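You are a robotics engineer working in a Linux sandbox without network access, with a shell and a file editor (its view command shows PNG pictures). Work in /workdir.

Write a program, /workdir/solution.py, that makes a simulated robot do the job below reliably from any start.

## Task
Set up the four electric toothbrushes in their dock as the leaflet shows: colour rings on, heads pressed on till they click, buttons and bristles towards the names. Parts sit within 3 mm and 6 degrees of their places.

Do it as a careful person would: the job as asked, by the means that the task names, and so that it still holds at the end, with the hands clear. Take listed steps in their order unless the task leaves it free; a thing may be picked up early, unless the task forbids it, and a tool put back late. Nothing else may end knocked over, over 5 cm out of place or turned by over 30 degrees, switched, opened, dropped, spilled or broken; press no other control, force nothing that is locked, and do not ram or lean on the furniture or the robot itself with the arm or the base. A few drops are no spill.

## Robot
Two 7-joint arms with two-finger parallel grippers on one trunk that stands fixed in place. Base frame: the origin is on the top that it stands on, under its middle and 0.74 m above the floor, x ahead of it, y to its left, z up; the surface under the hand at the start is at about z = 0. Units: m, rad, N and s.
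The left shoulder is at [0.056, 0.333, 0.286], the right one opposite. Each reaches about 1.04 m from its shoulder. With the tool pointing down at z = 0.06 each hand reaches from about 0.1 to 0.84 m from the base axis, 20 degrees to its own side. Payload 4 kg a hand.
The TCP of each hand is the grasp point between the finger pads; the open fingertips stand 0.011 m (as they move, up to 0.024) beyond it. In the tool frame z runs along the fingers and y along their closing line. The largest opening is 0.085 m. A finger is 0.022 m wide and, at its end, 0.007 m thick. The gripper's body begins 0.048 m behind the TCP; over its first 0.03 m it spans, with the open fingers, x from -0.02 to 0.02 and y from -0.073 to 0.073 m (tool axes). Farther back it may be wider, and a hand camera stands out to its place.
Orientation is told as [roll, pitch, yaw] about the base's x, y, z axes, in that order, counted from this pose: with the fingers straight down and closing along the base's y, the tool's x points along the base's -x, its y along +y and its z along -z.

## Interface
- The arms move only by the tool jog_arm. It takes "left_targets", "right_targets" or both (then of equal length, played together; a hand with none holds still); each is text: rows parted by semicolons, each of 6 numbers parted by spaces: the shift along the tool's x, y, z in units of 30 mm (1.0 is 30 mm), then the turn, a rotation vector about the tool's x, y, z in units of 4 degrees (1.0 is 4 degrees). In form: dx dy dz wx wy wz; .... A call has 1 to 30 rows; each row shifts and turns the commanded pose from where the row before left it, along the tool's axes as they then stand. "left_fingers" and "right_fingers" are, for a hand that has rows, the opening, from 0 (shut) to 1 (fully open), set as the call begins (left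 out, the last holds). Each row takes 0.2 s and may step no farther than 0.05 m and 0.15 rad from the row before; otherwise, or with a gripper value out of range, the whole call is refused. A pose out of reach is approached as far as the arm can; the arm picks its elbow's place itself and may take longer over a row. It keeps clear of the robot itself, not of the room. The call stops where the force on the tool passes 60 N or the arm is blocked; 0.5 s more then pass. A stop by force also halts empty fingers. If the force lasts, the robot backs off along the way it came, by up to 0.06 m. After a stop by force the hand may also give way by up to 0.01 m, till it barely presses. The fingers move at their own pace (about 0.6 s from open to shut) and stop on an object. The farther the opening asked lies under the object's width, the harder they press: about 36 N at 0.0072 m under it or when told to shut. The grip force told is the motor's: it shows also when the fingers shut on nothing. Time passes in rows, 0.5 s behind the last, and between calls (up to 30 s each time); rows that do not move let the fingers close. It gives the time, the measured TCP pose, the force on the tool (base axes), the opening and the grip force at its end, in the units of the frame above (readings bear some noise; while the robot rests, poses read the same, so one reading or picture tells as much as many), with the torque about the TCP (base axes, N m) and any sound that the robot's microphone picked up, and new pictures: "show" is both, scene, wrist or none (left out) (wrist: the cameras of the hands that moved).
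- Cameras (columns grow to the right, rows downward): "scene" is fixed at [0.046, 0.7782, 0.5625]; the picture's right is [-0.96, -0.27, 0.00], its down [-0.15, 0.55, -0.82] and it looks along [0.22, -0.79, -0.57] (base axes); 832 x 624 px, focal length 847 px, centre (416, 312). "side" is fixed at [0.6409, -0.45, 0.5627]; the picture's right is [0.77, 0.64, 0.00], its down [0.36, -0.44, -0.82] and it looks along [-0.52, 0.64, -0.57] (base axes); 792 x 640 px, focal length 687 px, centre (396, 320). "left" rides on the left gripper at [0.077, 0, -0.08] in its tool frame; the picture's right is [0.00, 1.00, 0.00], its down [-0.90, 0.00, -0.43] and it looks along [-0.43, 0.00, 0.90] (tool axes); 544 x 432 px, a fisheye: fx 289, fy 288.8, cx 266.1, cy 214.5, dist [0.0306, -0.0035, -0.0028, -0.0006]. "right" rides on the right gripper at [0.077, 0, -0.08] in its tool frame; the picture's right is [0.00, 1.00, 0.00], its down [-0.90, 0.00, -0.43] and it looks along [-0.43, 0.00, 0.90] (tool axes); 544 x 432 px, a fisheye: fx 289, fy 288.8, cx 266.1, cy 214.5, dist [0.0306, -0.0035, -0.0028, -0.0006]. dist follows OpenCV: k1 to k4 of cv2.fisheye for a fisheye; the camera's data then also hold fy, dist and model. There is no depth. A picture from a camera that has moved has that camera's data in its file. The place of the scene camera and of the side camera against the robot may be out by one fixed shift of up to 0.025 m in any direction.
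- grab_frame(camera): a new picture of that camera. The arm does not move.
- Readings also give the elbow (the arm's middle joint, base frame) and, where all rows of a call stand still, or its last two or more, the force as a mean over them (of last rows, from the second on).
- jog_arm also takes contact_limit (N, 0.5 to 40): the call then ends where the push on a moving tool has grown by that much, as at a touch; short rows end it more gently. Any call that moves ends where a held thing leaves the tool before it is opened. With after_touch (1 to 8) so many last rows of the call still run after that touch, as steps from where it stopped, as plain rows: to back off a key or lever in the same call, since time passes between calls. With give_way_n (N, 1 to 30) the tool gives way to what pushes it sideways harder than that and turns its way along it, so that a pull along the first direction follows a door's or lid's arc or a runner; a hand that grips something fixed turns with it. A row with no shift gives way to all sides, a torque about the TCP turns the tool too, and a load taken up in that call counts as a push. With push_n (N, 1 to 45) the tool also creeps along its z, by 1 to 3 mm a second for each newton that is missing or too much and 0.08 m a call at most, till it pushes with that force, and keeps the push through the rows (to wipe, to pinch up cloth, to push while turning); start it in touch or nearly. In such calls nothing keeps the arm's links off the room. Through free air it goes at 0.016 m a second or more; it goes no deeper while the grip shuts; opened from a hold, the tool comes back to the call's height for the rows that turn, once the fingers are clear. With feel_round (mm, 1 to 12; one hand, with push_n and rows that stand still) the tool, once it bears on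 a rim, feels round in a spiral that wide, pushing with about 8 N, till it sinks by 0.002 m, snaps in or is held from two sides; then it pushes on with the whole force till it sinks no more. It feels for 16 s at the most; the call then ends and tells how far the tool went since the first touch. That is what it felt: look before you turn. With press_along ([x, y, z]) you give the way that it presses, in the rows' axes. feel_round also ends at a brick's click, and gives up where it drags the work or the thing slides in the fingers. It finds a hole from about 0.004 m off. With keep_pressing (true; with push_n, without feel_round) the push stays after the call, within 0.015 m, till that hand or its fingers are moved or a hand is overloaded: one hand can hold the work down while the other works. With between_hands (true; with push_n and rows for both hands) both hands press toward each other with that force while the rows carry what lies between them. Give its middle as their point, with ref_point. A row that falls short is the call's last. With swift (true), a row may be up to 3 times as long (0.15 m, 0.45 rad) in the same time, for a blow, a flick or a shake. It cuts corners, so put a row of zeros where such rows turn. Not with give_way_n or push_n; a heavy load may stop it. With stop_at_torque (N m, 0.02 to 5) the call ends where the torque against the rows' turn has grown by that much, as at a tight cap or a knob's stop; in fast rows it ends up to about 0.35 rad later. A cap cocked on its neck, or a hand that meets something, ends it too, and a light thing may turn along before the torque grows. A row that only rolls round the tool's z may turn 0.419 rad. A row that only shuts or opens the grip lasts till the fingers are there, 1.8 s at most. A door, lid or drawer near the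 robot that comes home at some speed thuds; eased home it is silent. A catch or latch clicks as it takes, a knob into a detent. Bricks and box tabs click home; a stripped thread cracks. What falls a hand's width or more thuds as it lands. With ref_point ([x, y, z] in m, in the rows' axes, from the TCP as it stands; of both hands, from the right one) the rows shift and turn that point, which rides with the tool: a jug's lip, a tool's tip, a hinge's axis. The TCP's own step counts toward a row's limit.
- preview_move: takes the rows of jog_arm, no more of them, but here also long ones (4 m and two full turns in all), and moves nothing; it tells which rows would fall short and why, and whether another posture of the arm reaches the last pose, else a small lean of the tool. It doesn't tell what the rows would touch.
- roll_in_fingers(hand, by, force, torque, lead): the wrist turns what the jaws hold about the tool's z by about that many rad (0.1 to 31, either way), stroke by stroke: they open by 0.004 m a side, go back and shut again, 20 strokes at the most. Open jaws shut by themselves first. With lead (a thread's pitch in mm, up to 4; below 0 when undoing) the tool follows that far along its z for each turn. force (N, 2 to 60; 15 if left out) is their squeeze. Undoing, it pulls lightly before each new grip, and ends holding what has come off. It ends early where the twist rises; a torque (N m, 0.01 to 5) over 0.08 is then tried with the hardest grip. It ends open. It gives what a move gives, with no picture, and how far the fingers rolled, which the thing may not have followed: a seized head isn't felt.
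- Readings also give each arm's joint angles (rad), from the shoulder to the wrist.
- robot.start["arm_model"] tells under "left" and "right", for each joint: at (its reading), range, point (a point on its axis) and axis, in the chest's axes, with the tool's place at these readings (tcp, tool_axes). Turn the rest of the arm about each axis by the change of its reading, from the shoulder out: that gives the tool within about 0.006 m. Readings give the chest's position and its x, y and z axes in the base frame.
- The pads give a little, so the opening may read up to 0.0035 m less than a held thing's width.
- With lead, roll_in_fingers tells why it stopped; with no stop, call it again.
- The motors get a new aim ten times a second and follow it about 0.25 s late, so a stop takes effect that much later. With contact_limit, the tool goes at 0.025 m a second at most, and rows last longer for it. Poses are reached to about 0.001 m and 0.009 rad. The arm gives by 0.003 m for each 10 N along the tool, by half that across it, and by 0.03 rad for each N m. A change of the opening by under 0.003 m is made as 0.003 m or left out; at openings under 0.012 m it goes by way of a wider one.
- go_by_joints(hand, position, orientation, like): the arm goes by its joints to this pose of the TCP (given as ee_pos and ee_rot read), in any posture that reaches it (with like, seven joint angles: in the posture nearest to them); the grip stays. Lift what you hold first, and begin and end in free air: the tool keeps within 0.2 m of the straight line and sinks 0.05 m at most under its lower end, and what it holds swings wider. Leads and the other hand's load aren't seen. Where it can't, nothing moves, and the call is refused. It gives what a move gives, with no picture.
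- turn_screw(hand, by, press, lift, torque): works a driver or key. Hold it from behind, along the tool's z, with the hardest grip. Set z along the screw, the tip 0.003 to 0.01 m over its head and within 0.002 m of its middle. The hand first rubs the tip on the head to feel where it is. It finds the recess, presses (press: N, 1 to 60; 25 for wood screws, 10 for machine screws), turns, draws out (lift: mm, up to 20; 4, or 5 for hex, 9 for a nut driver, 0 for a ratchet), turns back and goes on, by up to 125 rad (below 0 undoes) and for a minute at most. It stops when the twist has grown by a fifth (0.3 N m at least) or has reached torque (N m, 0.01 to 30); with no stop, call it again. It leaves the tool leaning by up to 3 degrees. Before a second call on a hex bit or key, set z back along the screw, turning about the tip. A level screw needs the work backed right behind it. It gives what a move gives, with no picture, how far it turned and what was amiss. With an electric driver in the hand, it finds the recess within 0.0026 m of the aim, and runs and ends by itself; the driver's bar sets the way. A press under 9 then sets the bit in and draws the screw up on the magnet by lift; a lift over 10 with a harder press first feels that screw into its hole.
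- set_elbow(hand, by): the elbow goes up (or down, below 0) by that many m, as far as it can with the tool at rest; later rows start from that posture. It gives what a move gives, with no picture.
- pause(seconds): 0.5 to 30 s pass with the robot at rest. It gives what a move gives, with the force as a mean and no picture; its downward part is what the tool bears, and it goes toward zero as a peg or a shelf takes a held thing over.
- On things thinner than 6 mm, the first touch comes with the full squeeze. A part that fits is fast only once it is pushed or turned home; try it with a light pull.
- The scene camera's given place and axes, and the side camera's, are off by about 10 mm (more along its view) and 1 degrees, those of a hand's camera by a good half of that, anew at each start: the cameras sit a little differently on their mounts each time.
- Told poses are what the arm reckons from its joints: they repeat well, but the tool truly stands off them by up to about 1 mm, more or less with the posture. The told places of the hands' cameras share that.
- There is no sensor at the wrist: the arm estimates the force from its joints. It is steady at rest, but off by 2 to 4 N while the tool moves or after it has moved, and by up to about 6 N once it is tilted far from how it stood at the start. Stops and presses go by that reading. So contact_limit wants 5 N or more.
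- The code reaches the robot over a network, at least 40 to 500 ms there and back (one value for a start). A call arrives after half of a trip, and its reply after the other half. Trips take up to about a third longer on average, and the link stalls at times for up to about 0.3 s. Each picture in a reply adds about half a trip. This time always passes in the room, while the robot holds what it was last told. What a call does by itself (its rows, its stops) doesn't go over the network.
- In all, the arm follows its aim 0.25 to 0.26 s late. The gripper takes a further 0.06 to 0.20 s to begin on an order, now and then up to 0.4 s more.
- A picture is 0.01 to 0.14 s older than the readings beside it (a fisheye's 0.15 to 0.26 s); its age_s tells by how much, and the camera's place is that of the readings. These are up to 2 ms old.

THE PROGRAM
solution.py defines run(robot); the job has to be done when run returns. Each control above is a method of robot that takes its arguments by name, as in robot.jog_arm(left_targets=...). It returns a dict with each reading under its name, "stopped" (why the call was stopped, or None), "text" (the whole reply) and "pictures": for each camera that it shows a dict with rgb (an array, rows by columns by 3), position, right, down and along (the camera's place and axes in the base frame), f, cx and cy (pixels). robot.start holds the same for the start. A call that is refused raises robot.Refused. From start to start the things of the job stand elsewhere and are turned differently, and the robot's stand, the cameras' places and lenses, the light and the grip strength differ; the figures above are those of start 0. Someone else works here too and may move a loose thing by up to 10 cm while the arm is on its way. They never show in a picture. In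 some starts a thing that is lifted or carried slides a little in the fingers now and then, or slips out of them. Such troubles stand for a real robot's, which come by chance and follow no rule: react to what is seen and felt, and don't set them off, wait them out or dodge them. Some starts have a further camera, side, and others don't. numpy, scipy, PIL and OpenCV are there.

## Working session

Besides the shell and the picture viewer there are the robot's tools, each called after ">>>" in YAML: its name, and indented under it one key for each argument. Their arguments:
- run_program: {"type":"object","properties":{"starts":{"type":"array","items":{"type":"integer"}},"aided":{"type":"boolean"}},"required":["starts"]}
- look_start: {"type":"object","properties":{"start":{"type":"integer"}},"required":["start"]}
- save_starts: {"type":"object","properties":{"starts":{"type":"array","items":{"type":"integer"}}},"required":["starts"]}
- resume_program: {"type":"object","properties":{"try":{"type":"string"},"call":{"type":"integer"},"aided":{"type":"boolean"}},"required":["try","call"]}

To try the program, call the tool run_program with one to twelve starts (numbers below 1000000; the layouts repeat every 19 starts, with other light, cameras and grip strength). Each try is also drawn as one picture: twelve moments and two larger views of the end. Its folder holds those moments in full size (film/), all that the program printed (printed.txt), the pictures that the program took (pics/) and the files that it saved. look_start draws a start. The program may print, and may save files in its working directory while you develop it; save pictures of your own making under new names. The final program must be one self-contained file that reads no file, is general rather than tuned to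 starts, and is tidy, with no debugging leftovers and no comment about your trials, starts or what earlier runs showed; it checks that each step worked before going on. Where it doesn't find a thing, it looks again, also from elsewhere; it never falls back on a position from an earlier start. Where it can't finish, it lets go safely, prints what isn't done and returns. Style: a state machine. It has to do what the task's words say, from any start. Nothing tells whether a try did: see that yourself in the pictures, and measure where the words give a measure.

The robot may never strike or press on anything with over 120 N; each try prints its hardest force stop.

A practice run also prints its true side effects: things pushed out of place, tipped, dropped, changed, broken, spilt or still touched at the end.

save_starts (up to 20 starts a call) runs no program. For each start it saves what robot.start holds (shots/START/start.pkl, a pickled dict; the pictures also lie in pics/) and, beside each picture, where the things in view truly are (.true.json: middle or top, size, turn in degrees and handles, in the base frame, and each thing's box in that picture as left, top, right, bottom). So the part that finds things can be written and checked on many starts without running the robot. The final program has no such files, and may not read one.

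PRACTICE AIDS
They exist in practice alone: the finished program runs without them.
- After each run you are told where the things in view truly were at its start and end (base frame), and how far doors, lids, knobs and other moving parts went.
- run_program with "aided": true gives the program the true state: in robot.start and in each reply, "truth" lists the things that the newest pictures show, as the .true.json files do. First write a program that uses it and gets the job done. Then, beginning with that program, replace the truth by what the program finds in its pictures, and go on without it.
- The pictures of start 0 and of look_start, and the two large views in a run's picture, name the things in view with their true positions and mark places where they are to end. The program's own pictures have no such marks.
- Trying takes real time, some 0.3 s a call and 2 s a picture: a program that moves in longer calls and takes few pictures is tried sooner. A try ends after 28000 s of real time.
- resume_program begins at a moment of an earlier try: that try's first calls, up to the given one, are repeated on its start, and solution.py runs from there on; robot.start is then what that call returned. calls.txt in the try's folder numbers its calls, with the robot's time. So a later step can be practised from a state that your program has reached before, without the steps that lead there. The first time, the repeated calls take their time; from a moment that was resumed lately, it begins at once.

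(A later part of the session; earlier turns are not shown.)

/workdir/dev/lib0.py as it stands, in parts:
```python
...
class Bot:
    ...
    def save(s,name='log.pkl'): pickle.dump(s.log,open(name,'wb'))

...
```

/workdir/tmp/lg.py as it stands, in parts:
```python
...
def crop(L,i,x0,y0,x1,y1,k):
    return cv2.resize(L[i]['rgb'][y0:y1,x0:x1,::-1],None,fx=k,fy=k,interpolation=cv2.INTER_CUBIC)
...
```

>>> run_program:
  starts: [173,174,175,176,177,178,179,180,181,182]
  aided: false

```text
start 173: the program ran to its end; ended at 717 s after 355 calls; force stops 0; side effects: none; picture: runs/064_start173/film.png
truly, at the start (base frame, m): toothbrush dock middle [0.35, -0.286, 0.017], turned -45.0 degrees; black toothbrush handle middle [0.327, -0.13, 0.085], turned -29.0 degrees; red brush ring middle [0.434, -0.241, 0.004], turned 143.0 degrees; white toothbrush handle middle [0.172, -0.132, 0.085], turned -83.0 degrees; purple brush ring middle [0.26, -0.313, 0.004], turned -149.0 degrees; pink toothbrush handle middle [0.257, -0.138, 0.085], turned 25.0 degrees; yellow brush ring middle [0.381, -0.539, 0.004], turned -177.0 degrees; green toothbrush handle middle [0.247, -0.04, 0.085], turned -73.0 degrees; blue brush ring middle [0.469, -0.562, 0.004], turned -111.0 degrees; fresh brush head middle [0.495, -0.414, 0.05], turned -59.0 degrees; fresh brush head middle [0.515, -0.448, 0.05], turned -59.0 degrees; fresh brush head middle [0.536, -0.483, 0.05], turned -59.0 degrees; fresh brush head middle [0.556, -0.517, 0.05], turned -59.0 degrees; leaflet middle [0.604, -0.154, 0.133], turned -42.0 degrees; brush head holder middle [0.527, -0.465, 0.014], turned -59.0 degrees
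truly, at the end (base frame, m): toothbrush dock middle [0.35, -0.286, 0.017], turned -45.0 degrees; black toothbrush handle middle [0.292, -0.217, 0.105], turned -47.0 degrees; red brush ring middle [0.292, -0.217, 0.164], turned 144.0 degrees; white toothbrush handle middle [0.335, -0.259, 0.105], turned -44.0 degrees; purple brush ring middle [0.336, -0.26, 0.164], turned -149.0 degrees; pink toothbrush handle middle [0.377, -0.302, 0.105], turned -45.0 degrees; yellow brush ring middle [0.376, -0.301, 0.164], turned -129.0 degrees; green toothbrush handle middle [0.42, -0.344, 0.105], turned -46.0 degrees; blue brush ring middle [0.42, -0.344, 0.164], turned -81.0 degrees; fresh brush head middle [0.29, -0.218, 0.207], turned -45.0 degrees; fresh brush head middle [0.334, -0.261, 0.207], turned -45.0 degrees; fresh brush head middle [0.375, -0.303, 0.207], turned -46.0 degrees; fresh brush head middle [0.419, -0.346, 0.207], turned -45.0 degrees
All four toothbrushes are set up.

start 174: the program ran to its end; ended at 971 s after 411 calls; force stops 0; side effects: none; picture: runs/064_start174/film.png
truly, at the start (base frame, m): toothbrush dock middle [0.243, 0.067, 0.017], turned -91.0 degrees; black toothbrush handle middle [0.158, 0.314, 0.085], turned -93.0 degrees; red brush ring middle [0.329, -0.252, 0.004], turned 130.0 degrees; white toothbrush handle middle [0.313, 0.23, 0.085], turned -126.0 degrees; purple brush ring middle [0.34, 0.164, 0.004], turned -16.0 degrees; pink toothbrush handle middle [0.145, 0.203, 0.085], turned -28.0 degrees; yellow brush ring middle [0.321, -0.008, 0.004], turned -123.0 degrees; green toothbrush handle middle [0.223, 0.352, 0.085], turned -82.0 degrees; blue brush ring middle [0.41, -0.357, 0.004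], turned 147.0 degrees; fresh brush head middle [0.212, -0.187, 0.05], turned -115.0 degrees; fresh brush head middle [0.195, -0.223, 0.05], turned -115.0 degrees; fresh brush head middle [0.178, -0.26, 0.05], turned -115.0 degrees; fresh brush head middle [0.162, -0.296, 0.05], turned -115.0 degrees; leaflet middle [0.55, 0.005, 0.133], turned -103.0 degrees; ninth socket switch middle [0.809, -0.355, 0.287], turned to -7.0 degrees (shut -7.0, open 7.0); snake plant middle [0.645, -0.49, 0.25], turned -90.0 degrees
truly, at the end (base frame, m): toothbrush dock middle [0.243, 0.067, 0.017], turned -91.0 degrees; black toothbrush handle middle [0.252, 0.156, 0.105], turned -95.0 degrees; red brush ring middle [0.252, 0.157, 0.164], turned 69.0 degrees; white toothbrush handle middle [0.252, 0.097, 0.105], turned -91.0 degrees; purple brush ring middle [0.252, 0.097, 0.164], turned -16.0 degrees; pink toothbrush handle middle [0.25, 0.037, 0.105], turned -91.0 degrees; yellow brush ring middle [0.25, 0.036, 0.164], turned -168.0 degrees; green toothbrush handle middle [0.249, -0.023, 0.105], turned -90.0 degrees; blue brush ring middle [0.249, -0.023, 0.164], turned -154.0 degrees; fresh brush head middle [0.247, -0.023, 0.207], turned -92.0 degrees; fresh brush head middle [0.248, 0.037, 0.207], turned -92.0 degrees; fresh brush head middle [0.25, 0.097, 0.207], turned -91.0 degrees; fresh brush head middle [0.251, 0.157, 0.207], turned -92.0 degrees
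truly, parts that move: ninth socket switch turns from -7 (shut) to 7 (open) degrees: -7 at the start, -7 to -7 on the way, -7 at the end; tenth socket switch turns from -7 (shut) to 7 (open) degrees: 7 at the start, 7 to 7 on the way, 7 at the end
All four toothbrushes are set up.

start 175: the program ran to its end; ended at 1023 s after 439 calls; force stops 0; side effects: none; picture: runs/064_start175/film.png
truly, at the start (base frame, m): toothbrush dock middle [0.169, 0.035, 0.017], turned 108.0 degrees; black toothbrush handle middle [0.197, 0.34, 0.085], turned -77.0 degrees; red brush ring middle [0.363, -0.048, 0.004], turned -35.0 degrees; white toothbrush handle middle [0.324, 0.177, 0.085], turned -96.0 degrees; purple brush ring middle [0.307, -0.08, 0.004], turned 144.0 degrees; pink toothbrush handle middle [0.159, 0.261, 0.085], turned -74.0 degrees; yellow brush ring middle [0.037, -0.09, 0.004], turned -7.0 degrees; green toothbrush handle middle [0.233, 0.23, 0.085], turned -84.0 degrees; blue brush ring middle [0.185, -0.197, 0.004], turned 22.0 degrees; fresh brush head middle [0.291, -0.154, 0.05], turned -67.0 degrees; fresh brush head middle [0.307, -0.191, 0.05], turned -67.0 degrees; fresh brush head middle [0.323, -0.227, 0.05], turned -67.0 degrees; fresh brush head middle [0.339, -0.264, 0.05], turned -67.0 degrees; leaflet middle [0.55, 0.059, 0.133], turned -100.0 degrees; snake plant middle [0.645, -0.49, 0.25], turned -90.0 degrees; tenth socket switch middle [0.809, -0.385, 0.287], turned to 7.0 degrees (shut -7.0, open 7.0)
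truly, at the end (base frame, m): toothbrush dock middle [0.169, 0.035, 0.017], turned 108.0 degrees; black toothbrush handle middle [0.189, -0.053, 0.105], turned 108.0 degrees; red brush ring middle [0.189, -0.053, 0.164], turned -77.0 degrees; white toothbrush handle middle [0.171, 0.004, 0.105], turned 107.0 degrees; purple brush ring middle [0.171, 0.005, 0.164], turned 163.0 degrees; pink toothbrush handle middle [0.152, 0.061, 0.105], turned 107.0 degrees; yellow brush ring middle [0.152, 0.062, 0.164], turned -146.0 degrees; green toothbrush handle middle [0.134, 0.118, 0.105], turned 108.0 degrees; blue brush ring middle [0.135, 0.118, 0.164], turned 177.0 degrees; fresh brush head middle [0.191, -0.053, 0.207], turned 108.0 degrees; fresh brush head middle [0.173, 0.005, 0.207], turned 108.0 degrees; fresh brush head middle [0.154, 0.062, 0.207], turned 108.0 degrees; fresh brush head middle [0.136, 0.119, 0.206], turned 108.0 degrees
truly, parts that move: tenth socket switch turns from -7 (shut) to 7 (open) degrees: 7 at the start, 7 to 7 on the way, 7 at the end; ninth socket switch turns from -7 (shut) to 7 (open) degrees: -7 at the start, -7 to -7 on the way, -7 at the end
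Trouble in GRASP: stopped in row 4 (right hand): the held thing left the tool; the commanded pose is now the measured one
Trouble in GRASP: stopped in row 5 (left hand): the held thing left the tool; the commanded pose is now the measured one
All four toothbrushes are set up.

start 176: the program ran to its end; ended at 982 s after 499 calls; force stops 0; side effects: none; picture: runs/064_start176/film.png
truly, at the start (base frame, m): toothbrush dock middle [0.191, 0.235, 0.017], turned -84.0 degrees; black toothbrush handle middle [0.051, 0.504, 0.085], turned -44.0 degrees; red brush ring middle [0.07, 0.039, 0.004], turned 69.0 degrees; white toothbrush handle middle [0.319, 0.317, 0.085], turned -118.0 degrees; purple brush ring middle [0.074, 0.181, 0.004], turned 77.0 degrees; pink toothbrush handle middle [0.132, 0.459, 0.085], turned -74.0 degrees; yellow brush ring middle [0.094, -0.134, 0.004], turned 113.0 degrees; green toothbrush handle middle [0.229, 0.492, 0.085], turned -120.0 degrees; blue brush ring middle [-0.043, 0.21, 0.004], turned -86.0 degrees; fresh brush head middle [0.22, 0.051, 0.05], turned -111.0 degrees; fresh brush head middle [0.206, 0.014, 0.05], turned -111.0 degrees; fresh brush head middle [0.192, -0.023, 0.05], turned -111.0 degrees; fresh brush head middle [0.178, -0.061, 0.05], turned -111.0 degrees; leaflet middle [0.47, 0.36, 0.133], turned -94.0 degrees; ninth socket switch middle [0.709, -0.155, 0.287], turned to -7.0 degrees (shut -7.0, open 7.0); brush head holder middle [0.201, -0.005, 0.014], turned -111.0 degrees
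truly, at the end (base frame, m): toothbrush dock middle [0.191, 0.235, 0.017], turned -84.0 degrees; black toothbrush handle middle [0.19, 0.327, 0.105], turned -85.0 degrees; red brush ring middle [0.189, 0.326, 0.164], turned -45.0 degrees; white toothbrush handle middle [0.196, 0.267, 0.105], turned -82.0 degrees; purple brush ring middle [0.196, 0.266, 0.164], turned 69.0 degrees; pink toothbrush handle middle [0.202, 0.206, 0.105], turned -83.0 degrees; yellow brush ring middle [0.202, 0.206, 0.164], turned 37.0 degrees; green toothbrush handle middle [0.209, 0.146, 0.105], turned -83.0 degrees; blue brush ring middle [0.209, 0.146, 0.164], turned -112.0 degrees; fresh brush head middle [0.2, 0.206, 0.207], turned -84.0 degrees; fresh brush head middle [0.208, 0.146, 0.206], turned -82.0 degrees; fresh brush head middle [0.188, 0.326, 0.207], turned -84.0 degrees; fresh brush head middle [0.194, 0.266, 0.208], turned -85.0 degrees
truly, parts that move: ninth socket switch turns from -7 (shut) to 7 (open) degrees: -7 at the start, -7 to -7 on the way, -7 at the end; hobby room window sash turns from 0 (shut) to 80 (open) degrees: 0 at the start, 0 to 0 on the way, 0 at the end; tenth socket switch turns from -7 (shut) to 7 (open) degrees: 7 at the start, 7 to 7 on the way, 7 at the end
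Trouble in CARRY: stopped (right hand): the held thing left the tool; the commanded pose is now the measured one
Trouble in GRASP: the yellow ring is not as it was
Trouble in GRASP: the yellow ring is not as it was
All four toothbrushes are set up.

start 177: the program ran to its end; ended at 732 s after 341 calls; force stops 0; side effects: none; picture: runs/064_start177/film.png
truly, at the start (base frame, m): toothbrush dock middle [0.34, -0.245, 0.017], turned -5.0 degrees; black toothbrush handle middle [0.07, -0.205, 0.085], turned -48.0 degrees; red brush ring middle [0.627, -0.555, 0.004], turned 86.0 degrees; white toothbrush handle middle [0.177, -0.137, 0.085], turned -81.0 degrees; purple brush ring middle [0.305, -0.457, 0.004], turned 141.0 degrees; pink toothbrush handle middle [0.131, -0.195, 0.085], turned 18.0 degrees; yellow brush ring middle [0.388, -0.47, 0.004], turned -143.0 degrees; green toothbrush handle middle [0.072, -0.057, 0.085], turned -25.0 degrees; blue brush ring middle [0.563, -0.337, 0.004], turned -145.0 degrees; fresh brush head middle [0.452, -0.427, 0.05], turned -22.0 degrees; fresh brush head middle [0.489, -0.442, 0.05], turned -22.0 degrees; fresh brush head middle [0.527, -0.456, 0.05], turned -22.0 degrees; fresh brush head middle [0.564, -0.471, 0.05], turned -22.0 degrees; leaflet middle [0.566, -0.069, 0.133], turned -56.0 degrees; brush head holder middle [0.509, -0.447, 0.014], turned -22.0 degrees
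truly, at the end (base frame, m): toothbrush dock middle [0.34, -0.245, 0.017], turned -5.0 degrees; black toothbrush handle middle [0.251, -0.229, 0.105], turned -4.0 degrees; red brush ring middle [0.251, -0.229, 0.164], turned -114.0 degrees; white toothbrush handle middle [0.311, -0.234, 0.105], turned -5.0 degrees; purple brush ring middle [0.311, -0.235, 0.164], turned -179.0 degrees; pink toothbrush handle middle [0.372, -0.239, 0.105], turned -6.0 degrees; yellow brush ring middle [0.372, -0.239, 0.164], turned -87.0 degrees; green toothbrush handle middle [0.431, -0.244, 0.105], turned -5.0 degrees; blue brush ring middle [0.431, -0.243, 0.164], turned -134.0 degrees; fresh brush head middle [0.25, -0.231, 0.207], turned -6.0 degrees; fresh brush head middle [0.311, -0.236, 0.207], turned -5.0 degrees; fresh brush head middle [0.372, -0.241, 0.208], turned -4.0 degrees; fresh brush head middle [0.431, -0.246, 0.207], turned -6.0 degrees
All four toothbrushes are set up.

start 178: the program ran to its end; ended at 956 s after 414 calls; force stops 0; side effects: none; picture: runs/064_start178/film.png
truly, at the start (base frame, m): toothbrush dock middle [0.249, 0.211, 0.017], turned 10.0 degrees; black toothbrush handle middle [0.16, 0.37, 0.085], turned -59.0 degrees; red brush ring middle [0.314, 0.053, 0.004], turned -110.0 degrees; white toothbrush handle middle [0.298, 0.354, 0.085], turned -130.0 degrees; purple brush ring middle [0.146, -0.171, 0.004], turned -13.0 degrees; pink toothbrush handle middle [0.226, 0.376, 0.085], turned -74.0 degrees; yellow brush ring middle [0.207, 0.033, 0.004], turned 12.0 degrees; green toothbrush handle middle [0.182, 0.315, 0.085], turned -111.0 degrees; blue brush ring middle [0.254, 0.094, 0.004], turned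 63.0 degrees; fresh brush head middle [0.25, -0.068, 0.05], turned -87.0 degrees; fresh brush head middle [0.252, -0.108, 0.05], turned -87.0 degrees; fresh brush head middle [0.254, -0.147, 0.05], turned -87.0 degrees; fresh brush head middle [0.256, -0.187, 0.05], turned -87.0 degrees; leaflet middle [0.558, 0.15, 0.133], turned -94.0 degrees; brush head holder middle [0.255, -0.127, 0.014], turned -87.0 degrees
truly, at the end (base frame, m): toothbrush dock middle [0.249, 0.211, 0.017], turned 10.0 degrees; black toothbrush handle middle [0.159, 0.204, 0.105], turned 11.0 degrees; red brush ring middle [0.159, 0.204, 0.164], turned -85.0 degrees; white toothbrush handle middle [0.219, 0.214, 0.105], turned 11.0 degrees; purple brush ring middle [0.219, 0.215, 0.164], turned 121.0 degrees; pink toothbrush handle middle [0.278, 0.224, 0.105], turned 9.0 degrees; yellow brush ring middle [0.278, 0.224, 0.164], turned 22.0 degrees; green toothbrush handle middle [0.336, 0.234, 0.105], turned 9.0 degrees; blue brush ring middle [0.335, 0.234, 0.164], turned 86.0 degrees; fresh brush head middle [0.278, 0.222, 0.207], turned 8.0 degrees; fresh brush head middle [0.337, 0.231, 0.206], turned 9.0 degrees; fresh brush head middle [0.219, 0.212, 0.208], turned 8.0 degrees; fresh brush head middle [0.159, 0.202, 0.207], turned 9.0 degrees
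All four toothbrushes are set up.

start 179: the program ran to its end; ended at 1157 s after 508 calls; force stops 0; side effects: none; picture: runs/064_start179/film.png
truly, at the start (base frame, m): toothbrush dock middle [0.291, -0.187, 0.017], turned 28.0 degrees; black toothbrush handle middle [0.04, -0.111, 0.085], turned -4.0 degrees; red brush ring middle [0.466, -0.577, 0.004], turned 125.0 degrees; white toothbrush handle middle [0.246, -0.042, 0.085], turned -98.0 degrees; purple brush ring middle [0.544, -0.46, 0.004], turned 135.0 degrees; pink toothbrush handle middle [0.116, -0.257, 0.085], turned -44.0 degrees; yellow brush ring middle [0.597, -0.529, 0.004], turned 76.0 degrees; green toothbrush handle middle [0.104, -0.051, 0.085], turned -77.0 degrees; blue brush ring middle [0.403, -0.594, 0.004], turned 172.0 degrees; fresh brush head middle [0.506, -0.214, 0.05], turned -51.0 degrees; fresh brush head middle [0.531, -0.245, 0.05], turned -51.0 degrees; fresh brush head middle [0.556, -0.276, 0.05], turned -51.0 degrees; fresh brush head middle [0.582, -0.307, 0.05], turned -51.0 degrees; leaflet middle [0.547, 0.003, 0.133], turned -47.0 degrees; brush head holder middle [0.545, -0.259, 0.014], turned -51.0 degrees
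truly, at the end (base frame, m): toothbrush dock middle [0.291, -0.187, 0.017], turned 28.0 degrees; black toothbrush handle middle [0.208, -0.222, 0.105], turned 27.0 degrees; red brush ring middle [0.207, -0.222, 0.164], turned 93.0 degrees; white toothbrush handle middle [0.262, -0.194, 0.105], turned 29.0 degrees; purple brush ring middle [0.262, -0.194, 0.164], turned -92.0 degrees; pink toothbrush handle middle [0.313, -0.166, 0.105], turned 29.0 degrees; yellow brush ring middle [0.313, -0.166, 0.164], turned 133.0 degrees; green toothbrush handle middle [0.367, -0.138, 0.105], turned 27.0 degrees; blue brush ring middle [0.367, -0.138, 0.164], turned -143.0 degrees; fresh brush head middle [0.368, -0.14, 0.206], turned 29.0 degrees; fresh brush head middle [0.314, -0.168, 0.207], turned 27.0 degrees; fresh brush head middle [0.208, -0.223, 0.207], turned 26.0 degrees; fresh brush head middle [0.262, -0.195, 0.207], turned 27.0 degrees
truly, parts that move: ninth socket switch turns from -7 (shut) to 7 (open) degrees: -7 at the start, -7 to -7 on the way, -7 at the end
Trouble in GRASP: stopped in row 5 (left hand): the held thing left the tool; the commanded pose is now the measured one
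Trouble in CARRY: stopped (right hand): the held thing left the tool; the commanded pose is now the measured one
Trouble in GRASP: the red ring is not as it was
Trouble in GRASP: the red ring is not as it was
Trouble in GRASP: the red ring is not as it was
Trouble in GRASP: the red ring is not plain to see
All four toothbrushes are set up.

start 180: the program ran to its end; ended at 779 s after 369 calls; force stops 0; side effects: none; picture: runs/064_start180/film.png
truly, at the start (base frame, m): toothbrush dock middle [0.318, -0.093, 0.017], turned 30.0 degrees; black toothbrush handle middle [0.114, 0.137, 0.085], turned -86.0 degrees; red brush ring middle [0.163, -0.258, 0.004], turned 88.0 degrees; white toothbrush handle middle [0.328, 0.15, 0.085], turned -119.0 degrees; purple brush ring middle [0.224, 0.109, 0.004], turned 168.0 degrees; pink toothbrush handle middle [0.107, 0.082, 0.085], turned -26.0 degrees; yellow brush ring middle [0.4, -0.225, 0.004], turned 132.0 degrees; green toothbrush handle middle [0.224, 0.205, 0.085], turned -106.0 degrees; blue brush ring middle [0.352, -0.308, 0.004], turned -89.0 degrees; fresh brush head middle [0.288, -0.241, 0.05], turned -89.0 degrees; fresh brush head middle [0.289, -0.281, 0.05], turned -89.0 degrees; fresh brush head middle [0.289, -0.321, 0.05], turned -89.0 degrees; fresh brush head middle [0.29, -0.361, 0.05], turned -89.0 degrees; leaflet middle [0.582, -0.132, 0.133], turned -86.0 degrees; snake plant middle [0.645, -0.59, 0.25], turned -90.0 degrees; brush head holder middle [0.291, -0.301, 0.014], turned -89.0 degrees
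truly, at the end (base frame, m): toothbrush dock middle [0.318, -0.093, 0.017], turned 30.0 degrees; black toothbrush handle middle [0.237, -0.131, 0.105], turned 30.0 degrees; red brush ring middle [0.236, -0.132, 0.164], turned 103.0 degrees; white toothbrush handle middle [0.288, -0.102, 0.105], turned 31.0 degrees; purple brush ring middle [0.288, -0.101, 0.164], turned -89.0 degrees; pink toothbrush handle middle [0.341, -0.071, 0.105], turned 30.0 degrees; yellow brush ring middle [0.341, -0.071, 0.164], turned 178.0 degrees; green toothbrush handle middle [0.392, -0.042, 0.105], turned 30.0 degrees; blue brush ring middle [0.392, -0.042, 0.164], turned -75.0 degrees; fresh brush head middle [0.238, -0.133, 0.206], turned 30.0 degrees; fresh brush head middle [0.393, -0.043, 0.206], turned 30.0 degrees; fresh brush head middle [0.289, -0.103, 0.206], turned 29.0 degrees; fresh brush head middle [0.342, -0.073, 0.207], turned 29.0 degrees
Trouble in GRASP: something is not where it was
Trouble in GRASP: the red ring is out of reach
All four toothbrushes are set up.

start 181: the program ran to its end; ended at 780 s after 375 calls; force stops 0; side effects: none; picture: runs/064_start181/film.png
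truly, at the start (base frame, m): toothbrush dock middle [0.208, 0.109, 0.017], turned -88.0 degrees; black toothbrush handle middle [0.299, 0.362, 0.085], turned -45.0 degrees; red brush ring middle [0.056, 0.175, 0.004], turned -2.0 degrees; white toothbrush handle middle [0.255, 0.288, 0.085], turned -83.0 degrees; purple brush ring middle [0.305, 0.156, 0.004], turned -179.0 degrees; pink toothbrush handle middle [0.153, 0.313, 0.085], turned -69.0 degrees; yellow brush ring middle [0.104, -0.033, 0.004], turned 176.0 degrees; green toothbrush handle middle [0.135, 0.397, 0.085], turned -112.0 degrees; blue brush ring middle [0.111, 0.102, 0.004], turned 69.0 degrees; fresh brush head middle [0.258, -0.068, 0.05], turned -98.0 degrees; fresh brush head middle [0.252, -0.107, 0.05], turned -98.0 degrees; fresh brush head middle [0.247, -0.147, 0.05], turned -98.0 degrees; fresh brush head middle [0.241, -0.186, 0.05], turned -98.0 degrees; leaflet middle [0.486, 0.12, 0.133], turned -78.0 degrees; ninth socket switch middle [0.759, -0.305, 0.287], turned to -7.0 degrees (shut -7.0, open 7.0); brush head holder middle [0.252, -0.127, 0.014], turned -98.0 degrees
truly, at the end (base frame, m): toothbrush dock middle [0.208, 0.109, 0.017], turned -88.0 degrees; black toothbrush handle middle [0.212, 0.2, 0.105], turned -88.0 degrees; red brush ring middle [0.212, 0.2, 0.164], turned 0.0 degrees; white toothbrush handle middle [0.215, 0.139, 0.105], turned -88.0 degrees; purple brush ring middle [0.215, 0.139, 0.164], turned -178.0 degrees; pink toothbrush handle middle [0.217, 0.079, 0.105], turned -89.0 degrees; yellow brush ring middle [0.217, 0.079, 0.164], turned -151.0 degrees; green toothbrush handle middle [0.219, 0.02, 0.105], turned -89.0 degrees; blue brush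 ring middle [0.219, 0.019, 0.164], turned 12.0 degrees; fresh brush head middle [0.21, 0.2, 0.207], turned -88.0 degrees; fresh brush head middle [0.213, 0.139, 0.206], turned -88.0 degrees; fresh brush head middle [0.215, 0.079, 0.206], turned -88.0 degrees; fresh brush head middle [0.217, 0.02, 0.207], turned -89.0 degrees
truly, parts that move: ninth socket switch turns from -7 (shut) to 7 (open) degrees: -7 at the start, -7 to -7 on the way, -7 at the end
All four toothbrushes are set up.

start 182: the program ran to its end; ended at 1035 s after 450 calls; force stops 0; side effects: none; picture: runs/064_start182/film.png
truly, at the start (base frame, m): toothbrush dock middle [0.216, 0.009, 0.017], turned 136.0 degrees; black toothbrush handle middle [0.076, 0.214, 0.085], turned -106.0 degrees; red brush ring middle [0.07, -0.182, 0.004], turned 9.0 degrees; white toothbrush handle middle [0.282, 0.181, 0.085], turned -136.0 degrees; purple brush ring middle [0.295, -0.149, 0.004], turned -130.0 degrees; pink toothbrush handle middle [0.198, 0.206, 0.085], turned -65.0 degrees; yellow brush ring middle [0.297, -0.401, 0.004], turned 67.0 degrees; green toothbrush handle middle [0.276, 0.257, 0.085], turned -108.0 degrees; blue brush ring middle [0.321, -0.339, 0.004], turned -176.0 degrees; fresh brush head middle [0.201, -0.157, 0.05], turned -95.0 degrees; fresh brush head middle [0.198, -0.197, 0.05], turned -95.0 degrees; fresh brush head middle [0.195, -0.237, 0.05], turned -95.0 degrees; fresh brush head middle [0.191, -0.277, 0.05], turned -95.0 degrees; leaflet middle [0.49, 0.077, 0.133], turned -91.0 degrees; snake plant middle [0.595, -0.54, 0.25], turned -90.0 degrees; brush head holder middle [0.198, -0.217, 0.014], turned -95.0 degrees
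truly, at the end (base frame, m): toothbrush dock middle [0.216, 0.009, 0.017], turned 136.0 degrees; black toothbrush handle middle [0.274, -0.059, 0.105], turned 136.0 degrees; red brush ring middle [0.274, -0.059, 0.164], turned -20.0 degrees; white toothbrush handle middle [0.232, -0.018, 0.105], turned 138.0 degrees; purple brush ring middle [0.232, -0.019, 0.164], turned -129.0 degrees; pink toothbrush handle middle [0.189, 0.024, 0.105], turned 135.0 degrees; yellow brush ring middle [0.189, 0.024, 0.164], turned -52.0 degrees; green toothbrush handle middle [0.146, 0.066, 0.105], turned 136.0 degrees; blue brush ring middle [0.145, 0.066, 0.164], turned 48.0 degrees; fresh brush head middle [0.276, -0.058, 0.206], turned 136.0 degrees; fresh brush head middle [0.147, 0.067, 0.207], turned 136.0 degrees; fresh brush head middle [0.233, -0.017, 0.207], turned 136.0 degrees; fresh brush head middle [0.19, 0.025, 0.206], turned 136.0 degrees
Trouble in GRASP: stopped in row 7 (right hand): the held thing left the tool; the commanded pose is now the measured one
All four toothbrushes are set up.
```

```bash
cd /workdir; cmp solution.py dev/solution_064.py && echo "solution is the tested file"; ls runs/064_start173 runs/064_start173/film; for s in 173 174 175 176 177 178 179 180 181 182; do echo "== $s"; cat runs/064_start$s/printed.txt; done; grep -n "SOCKET\|^SLOT\|SEAT\|PITCH" src/a_head.py; sed -n 20,60p src/a_head.py
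```

```text
solution is the tested file
runs/064_start173:
calls.txt
film
film.png
pics
printed.txt
solution.py

runs/064_start173/film:
00_0s.png
01_33s.png
02_61s.png
03_124s.png
04_155s.png
05_198s.png
06_237s.png
07_308s.png
08_382s.png
09_474s.png
10_586s.png
11_717s.png
== 173
All four toothbrushes are set up.
== 174
All four toothbrushes are set up.
== 175
Trouble in GRASP: stopped in row 4 (right hand): the held thing left the tool; the commanded pose is now the measured one
Trouble in GRASP: stopped in row 5 (left hand): the held thing left the tool; the commanded pose is now the measured one
All four toothbrushes are set up.
== 176
Trouble in CARRY: stopped (right hand): the held thing left the tool; the commanded pose is now the measured one
Trouble in GRASP: the yellow ring is not as it was
Trouble in GRASP: the yellow ring is not as it was
All four toothbrushes are set up.
== 177
All four toothbrushes are set up.
== 178
All four toothbrushes are set up.
== 179
Trouble in GRASP: stopped in row 5 (left hand): the held thing left the tool; the commanded pose is now the measured one
Trouble in CARRY: stopped (right hand): the held thing left the tool; the commanded pose is now the measured one
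Trouble in GRASP: the red ring is not as it was
Trouble in GRASP: the red ring is not as it was
Trouble in GRASP: the red ring is not as it was
Trouble in GRASP: the red ring is not plain to see
All four toothbrushes are set up.
== 180
Trouble in GRASP: something is not where it was
Trouble in GRASP: the red ring is out of reach
All four toothbrushes are set up.
== 181
All four toothbrushes are set up.
== 182
Trouble in GRASP: stopped in row 7 (right hand): the held thing left the tool; the commanded pose is now the measured one
All four toothbrushes are set up.
21:SOCKETS = np.array([[(k - 1.5) * 0.06, 0.008, DOCK_TOP] for k in range(4)])
22:DOTS = SOCKETS + [-0.014, -0.036, 0.0]
DOCK_TOP, RIM_TOP = 0.020, 0.034
SOCKETS = np.array([[(k - 1.5) * 0.06, 0.008, DOCK_TOP] for k in range(4)])
DOTS = SOCKETS + [-0.014, -0.036, 0.0]
HOLDER_HALF = (0.085, 0.025)
HOLDER_TOP = 0.012
PEGS = np.array([[(k - 1.5) * 0.04, 0.0, HOLDER_TOP] for k in range(4)])
LEAFLET_HALF, LEAFLET_DEPTH, LEAFLET_TOP = 0.21, 0.155, 0.265

SHOULDER, NECK_TOP, SHAFT_TOP = 0.140, 0.148, 0.170
PANEL_FOOT, PANEL_TOP, PANEL_ANGLE = 0.029, 0.101, 0.663
BUTTON, BUTTON_RADIUS = np.array([0.0, -0.0145, 0.088]), 0.0049
RING_HEIGHT, RING_OUTER, RING_INNER, RING_TAPER = 0.008, 0.00855, 0.0065, 0.00035
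HEAD_LENGTH, DISC_AT, DISC_RADIUS = 0.077, 0.070, 0.007
HANDLE_PROFILE = ((0.0, 0.0135), (0.110, 0.0135), (0.126, 0.0125), (SHOULDER, 0.009))
TUFT_PROFILE = ((-0.003, DISC_RADIUS), (0.0036, DISC_RADIUS), (0.0044, 0.006), (0.011, 0.006))
HEAD_PROFILE = ((0.0, 0.007), (0.011, 0.007), (0.048, 0.0035), (0.063, 0.0035))

# ---------------------------------------------------------------- geometry

UP = np.array([0.0, 0.0, 1.0])
FRONT = np.array([0.0, -1.0, 0.0])
WORKPLACE = np.array([0.3, 0.0, 0.0])
TOOL_DOWN = np.diag([-1.0, 1.0, -1.0])
RANDOM = np.random.default_rng(0)


def turn(vector):
    """Rotation matrices for rotation vectors."""
    vector = np.asarray(vector, float)
    return Rotation.from_rotvec(vector.reshape(-1, 3)).as_matrix().reshape(vector.shape[:-1] + (3, 3))


def turn_of(matrix):
    """Rotation vectors for rotation matrices."""
    return Rotation.from_matrix(matrix.reshape(-1, 3, 3)).as_rotvec().reshape(matrix.shape[:-1])


def about_y(angle):
    return turn(np.multiply.outer(angle, [0.0, 1.0, 0.0]))
```

View /workdir/runs/064_start176/film.png

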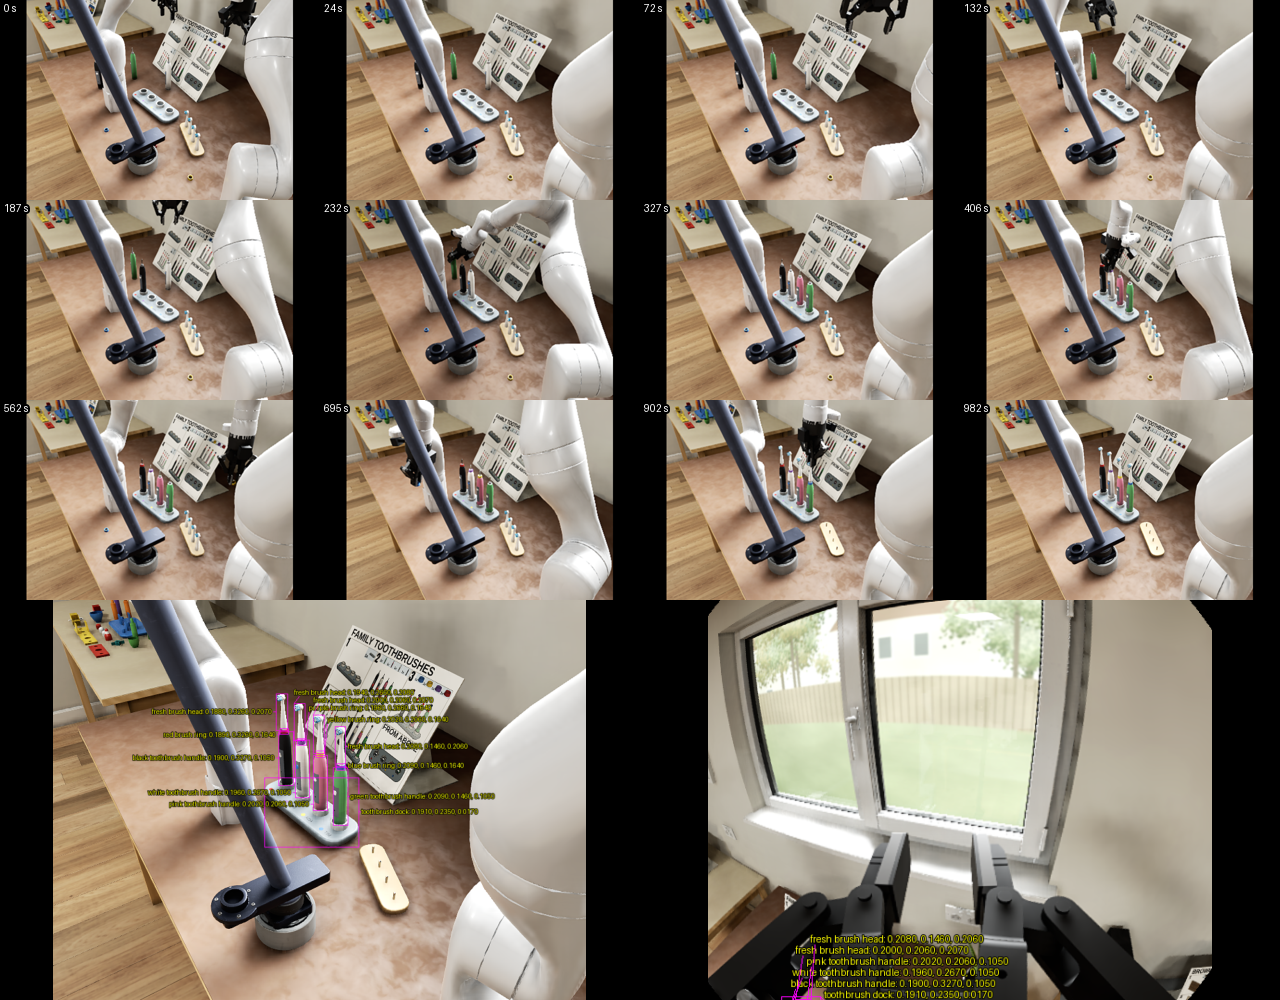

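View /workdir/runs/064_start179/film.png

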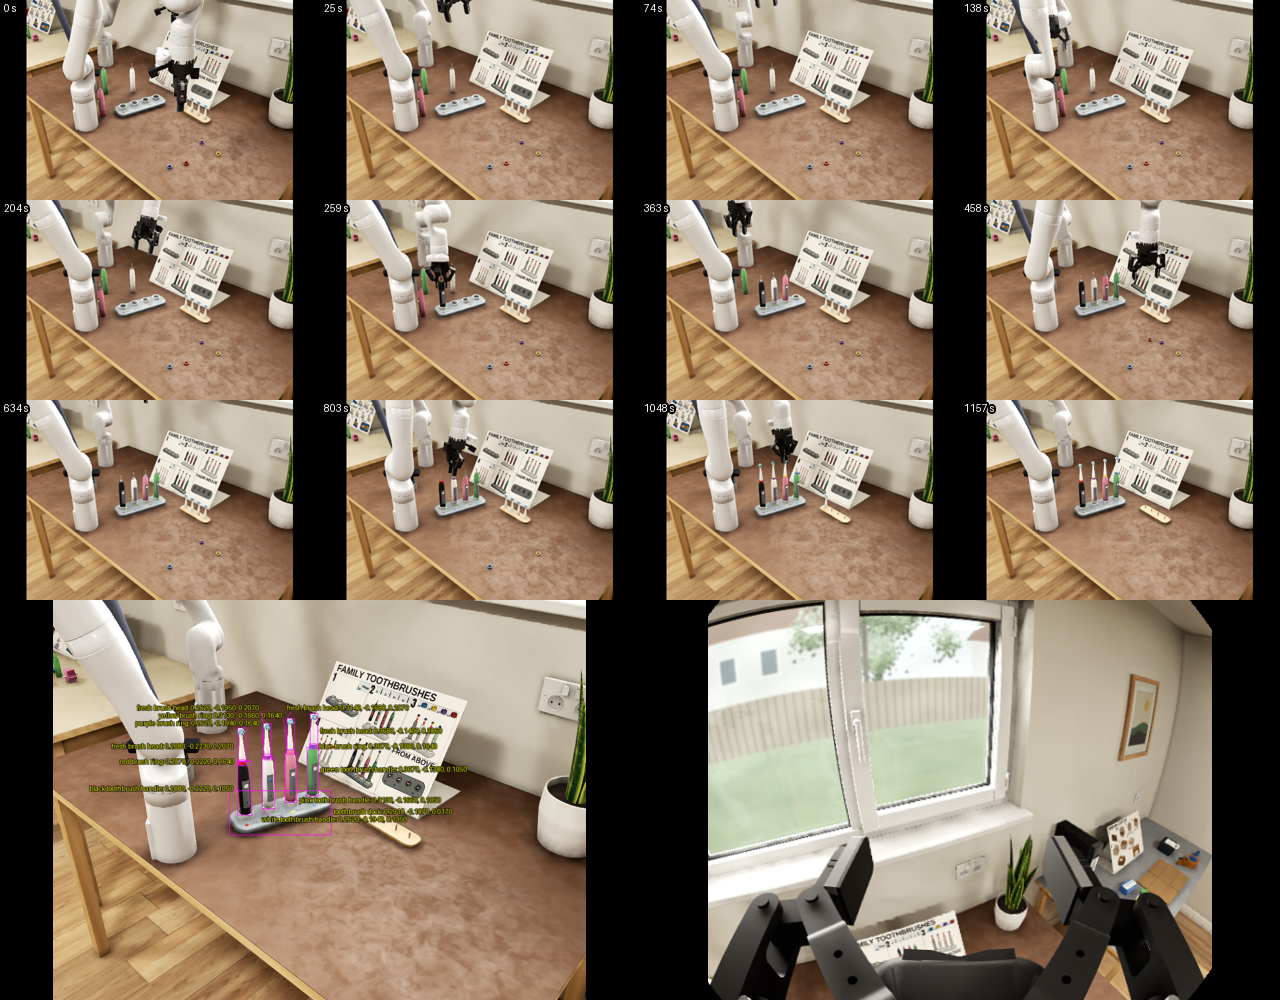

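```bash
cd /workdir; cat > tmp/m064.py <<'E'
import numpy as np
# dock x, y, yaw; handles (x, y, yaw); rings (x, y); heads (x, y, z, yaw): true end poses from the run's reply
D={
173:((.35,-.286,-45),[(.292,-.217,-47),(.335,-.259,-44),(.377,-.302,-45),(.42,-.344,-46)],[(.292,-.217),(.336,-.26),(.376,-.301),(.42,-.344)],[(.29,-.218,.207,-45),(.334,-.261,.207,-45),(.375,-.303,.207,-46),(.419,-.346,.207,-45)]),
174:((.243,.067,-91),[(.252,.156,-95),(.252,.097,-91),(.25,.037,-91),(.249,-.023,-90)],[(.252,.157),(.252,.097),(.25,.036),(.249,-.023)],[(.247,-.023,.207,-92),(.248,.037,.207,-92),(.25,.097,.207,-91),(.251,.157,.207,-92)]),
175:((.169,.035,108),[(.189,-.053,108),(.171,.004,107),(.152,.061,107),(.134,.118,108)],[(.189,-.053),(.171,.005),(.152,.062),(.135,.118)],[(.191,-.053,.207,108),(.173,.005,.207,108),(.154,.062,.207,108),(.136,.119,.206,108)]),
176:((.191,.235,-84),[(.19,.327,-85),(.196,.267,-82),(.202,.206,-83),(.209,.146,-83)],[(.189,.326),(.196,.266),(.202,.206),(.209,.146)],[(.2,.206,.207,-84),(.208,.146,.206,-82),(.188,.326,.207,-84),(.194,.266,.208,-85)]),
177:((.34,-.245,-5),[(.251,-.229,-4),(.311,-.234,-5),(.372,-.239,-6),(.431,-.244,-5)],[(.251,-.229),(.311,-.235),(.372,-.239),(.431,-.243)],[(.25,-.231,.207,-6),(.311,-.236,.207,-5),(.372,-.241,.208,-4),(.431,-.246,.207,-6)]),
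178:((.249,.211,10),[(.159,.204,11),(.219,.214,11),(.278,.224,9),(.336,.234,9)],[(.159,.204),(.219,.215),(.278,.224),(.335,.234)],[(.278,.222,.207,8),(.337,.231,.206,9),(.219,.212,.208,8),(.159,.202,.207,9)]),
179:((.291,-.187,28),[(.208,-.222,27),(.262,-.194,29),(.313,-.166,29),(.367,-.138,27)],[(.207,-.222),(.262,-.194),(.313,-.166),(.367,-.138)],[(.368,-.14,.206,29),(.314,-.168,.207,27),(.208,-.223,.207,26),(.262,-.195,.207,27)]),
180:((.318,-.093,30),[(.237,-.131,30),(.288,-.102,31),(.341,-.071,30),(.392,-.042,30)],[(.236,-.132),(.288,-.101),(.341,-.071),(.392,-.042)],[(.238,-.133,.206,30),(.393,-.043,.206,30),(.289,-.103,.206,29),(.342,-.073,.207,29)]),
181:((.208,.109,-88),[(.212,.2,-88),(.215,.139,-88),(.217,.079,-89),(.219,.02,-89)],[(.212,.2),(.215,.139),(.217,.079),(.219,.019)],[(.21,.2,.207,-88),(.213,.139,.206,-88),(.215,.079,.206,-88),(.217,.02,.207,-89)]),
182:((.216,.009,136),[(.274,-.059,136),(.232,-.018,138),(.189,.024,135),(.146,.066,136)],[(.274,-.059),(.232,-.019),(.189,.024),(.145,.066)],[(.276,-.058,.206,136),(.147,.067,.207,136),(.233,-.017,.207,136),(.19,.025,.206,136)]),
}
for s,(d,H,R,B) in D.items():
    a=np.radians(d[2]); M=np.array([[np.cos(a),-np.sin(a)],[np.sin(a),np.cos(a)]])
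    S=np.array([[(k-1.5)*.06,.008] for k in range(4)])@M.T+d[:2]
    H,R,B=map(np.array,(H,R,B)); T=S+M@[0,-.002]
    e=lambda P,Q:1e3*np.linalg.norm(P-Q,axis=-1)
    print(s,'mm: handle %.1f ring %.1f head %.1f'%(e(H[:,:2],S).max(),e(R,S).max(),e(B[:,None,:2],T).min(1).max()),
      '| deg: handle %d head %d'%(abs(H[:,2]-d[2]).max(),abs(B[:,3]-d[2]).max()),'| head z',B[:,2])
E
python3 tmp/m064.py; echo; head -c 900 runs/064_start177/calls.txt; echo; for s in 173 174 175 176 177 178 179 180 181 182; do echo -n "$s clicks: "; grep -ci click runs/064_start$s/calls.txt; done; grep -n "def push_home" -A22 src/c_hand.py; ls runs/064_start176/pics | tail -8; ls runs/064_start176/pics | wc -l
```

```text
173 mm: handle 0.7 ring 1.8 head 1.3 | deg: handle 2 head 1 | head z [0.207 0.207 0.207 0.207]
174 mm: handle 1.0 ring 1.0 head 0.5 | deg: handle 4 head 1 | head z [0.207 0.207 0.207 0.207]
175 mm: handle 0.4 ring 1.4 head 0.6 | deg: handle 1 head 0 | head z [0.207 0.207 0.207 0.206]
176 mm: handle 1.7 ring 0.9 head 1.6 | deg: handle 2 head 2 | head z [0.207 0.206 0.207 0.208]
177 mm: handle 1.6 ring 2.0 head 1.7 | deg: handle 1 head 1 | head z [0.207 0.207 0.208 0.207]
178 mm: handle 1.0 ring 1.6 head 1.6 | deg: handle 1 head 2 | head z [0.207 0.206 0.208 0.207]
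179 mm: handle 1.2 ring 1.2 head 1.2 | deg: handle 1 head 2 | head z [0.206 0.207 0.207 0.207]
180 mm: handle 1.0 ring 1.0 head 1.0 | deg: handle 1 head 1 | head z [0.206 0.206 0.206 0.207]
181 mm: handle 1.2 ring 1.2 head 1.2 | deg: handle 1 head 1 | head z [0.207 0.206 0.206 0.207]
182 mm: handle 1.2 ring 1.4 head 0.9 | deg: handle 2 head 0 | head z [0.206 0.207 0.207 0.206]

1 0.9 s jog_arm
2 5.3 s go_by_joints
3 9.8 s go_by_joints
4 13.1 s go_by_joints
5 14.2 s jog_arm
6 18.8 s jog_arm
7 26.3 s go_by_joints
8 27.4 s jog_arm
9 30.3 s go_by_joints
10 31.5 s jog_arm
11 36.0 s jog_arm
12 40.6 s jog_arm
13 44.5 s go_by_joints
14 48.2 s go_by_joints
15 55.0 s go_by_joints
16 56.1 s jog_arm
17 60.8 s jog_arm
18 68.2 s go_by_joints
19 69.4 s jog_arm
20 72.3 s go_by_joints
21 73.5 s jog_arm
22 78.1 s jog_arm
23 82.6 s jog_arm
24 115.5 s go_by_joints
25 116.7 s jog_arm
26 121.5 s go_by_joints
27 123.4 s go_by_joints
28 127.7 s go_by_joints
29 128.9 s jog_arm
30 134.6 s go_by_joints
31 136.5 s go_by_joints
32 137.8 s jog_arm
33 139.0 s jog_arm
34 139.6 s preview_move
35 141.7 s jog_arm
36 143.0 s jog_arm
37 147.3 s jog_arm
38 148.5 s jog_arm
39 149.8 s jog_arm
40 151.8 s jog_arm
41 153.4 s jog_arm
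42 156.0 s jog_arm
43 158.9 s go_by_joints
44 160.1 s jog_arm
45 160.6 
173 clicks: 0
174 clicks: 0
175 clicks: 0
176 clicks: 0
177 clicks: 0
178 clicks: 0
179 clicks: 0
180 clicks: 0
181 clicks: 0
182 clicks: 0
89:    def push_home(self, floor, force):
90-        """Pushes straight down in small steps, up to that force or down to that height; tells whether it clicked."""
91-        start, unloaded = self.pose[0], self.force[2]
92-        clicked = self.clicked
93-        while not clicked and self.force[2] - unloaded < force and self.pose[0][2] > floor:
94-            drift = (self.pose[0] - start) * (1, 1, 0)
95-            goal = self.aim[0] - 0.6 * drift - 0.002 * UP, self.aim[1]
96-            self._call(self.robot.jog_arm, **self._targets(self._rows(goal, 0.001) + [[0] * 6] * 2))
97-            self.aim, clicked = goal, self.clicked
98-        eased = raised(self.aim, 0.0003 * max(self.force[2] - unloaded, 0))
99-        self._call(self.robot.jog_arm, **self._targets(self._rows(eased, 0.004)))
100-        self.aim = eased
101-        return clicked
102-
103-    def travel(self, goal, space, spheres):
104-        """Goes to a posture by a clear way that keeps as high over the table as its ends allow."""
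105-        tips, tools, _, _ = self.chain.forward(np.array([self.joints, goal]))
106-        lowest = (tips[:, 2:] + tools[:, 2] @ spheres[:, :3].T - spheres[:, 3]).min()
107-        space = Space(space)
108-        space.add_box(np.zeros(3), np.eye(3), (2, 2, min(lowest - 0.015, CRUISE - 0.025)))
109-        stops = self.chain.route(self.joints, goal, space, spheres)
110-        self.resting = False
111-        for start, end in zip(stops, stops[1:]):
515_left.json
515_left.png
517_left.json
517_left.png
530_left.json
530_left.png
547_left.json
547_left.png
270
```

```bash
cd /workdir; python3 - <<'E'
from PIL import Image, ImageDraw
import glob
S=range(173,183)
W,H=533,400
out=Image.new('RGB',(W*3,H*4))
for i,s in enumerate(S):
    im=Image.open(f'runs/064_start{s}/film.png').convert('RGB').crop((53,600,586,1000))
    ImageDraw.Draw(im).text((4,4),str(s),fill=(255,0,0))
    out.paste(im,(W*(i%3),H*(i//3)))
out.save('tmp/ends064.png')
E
```

```text
(no output)
```

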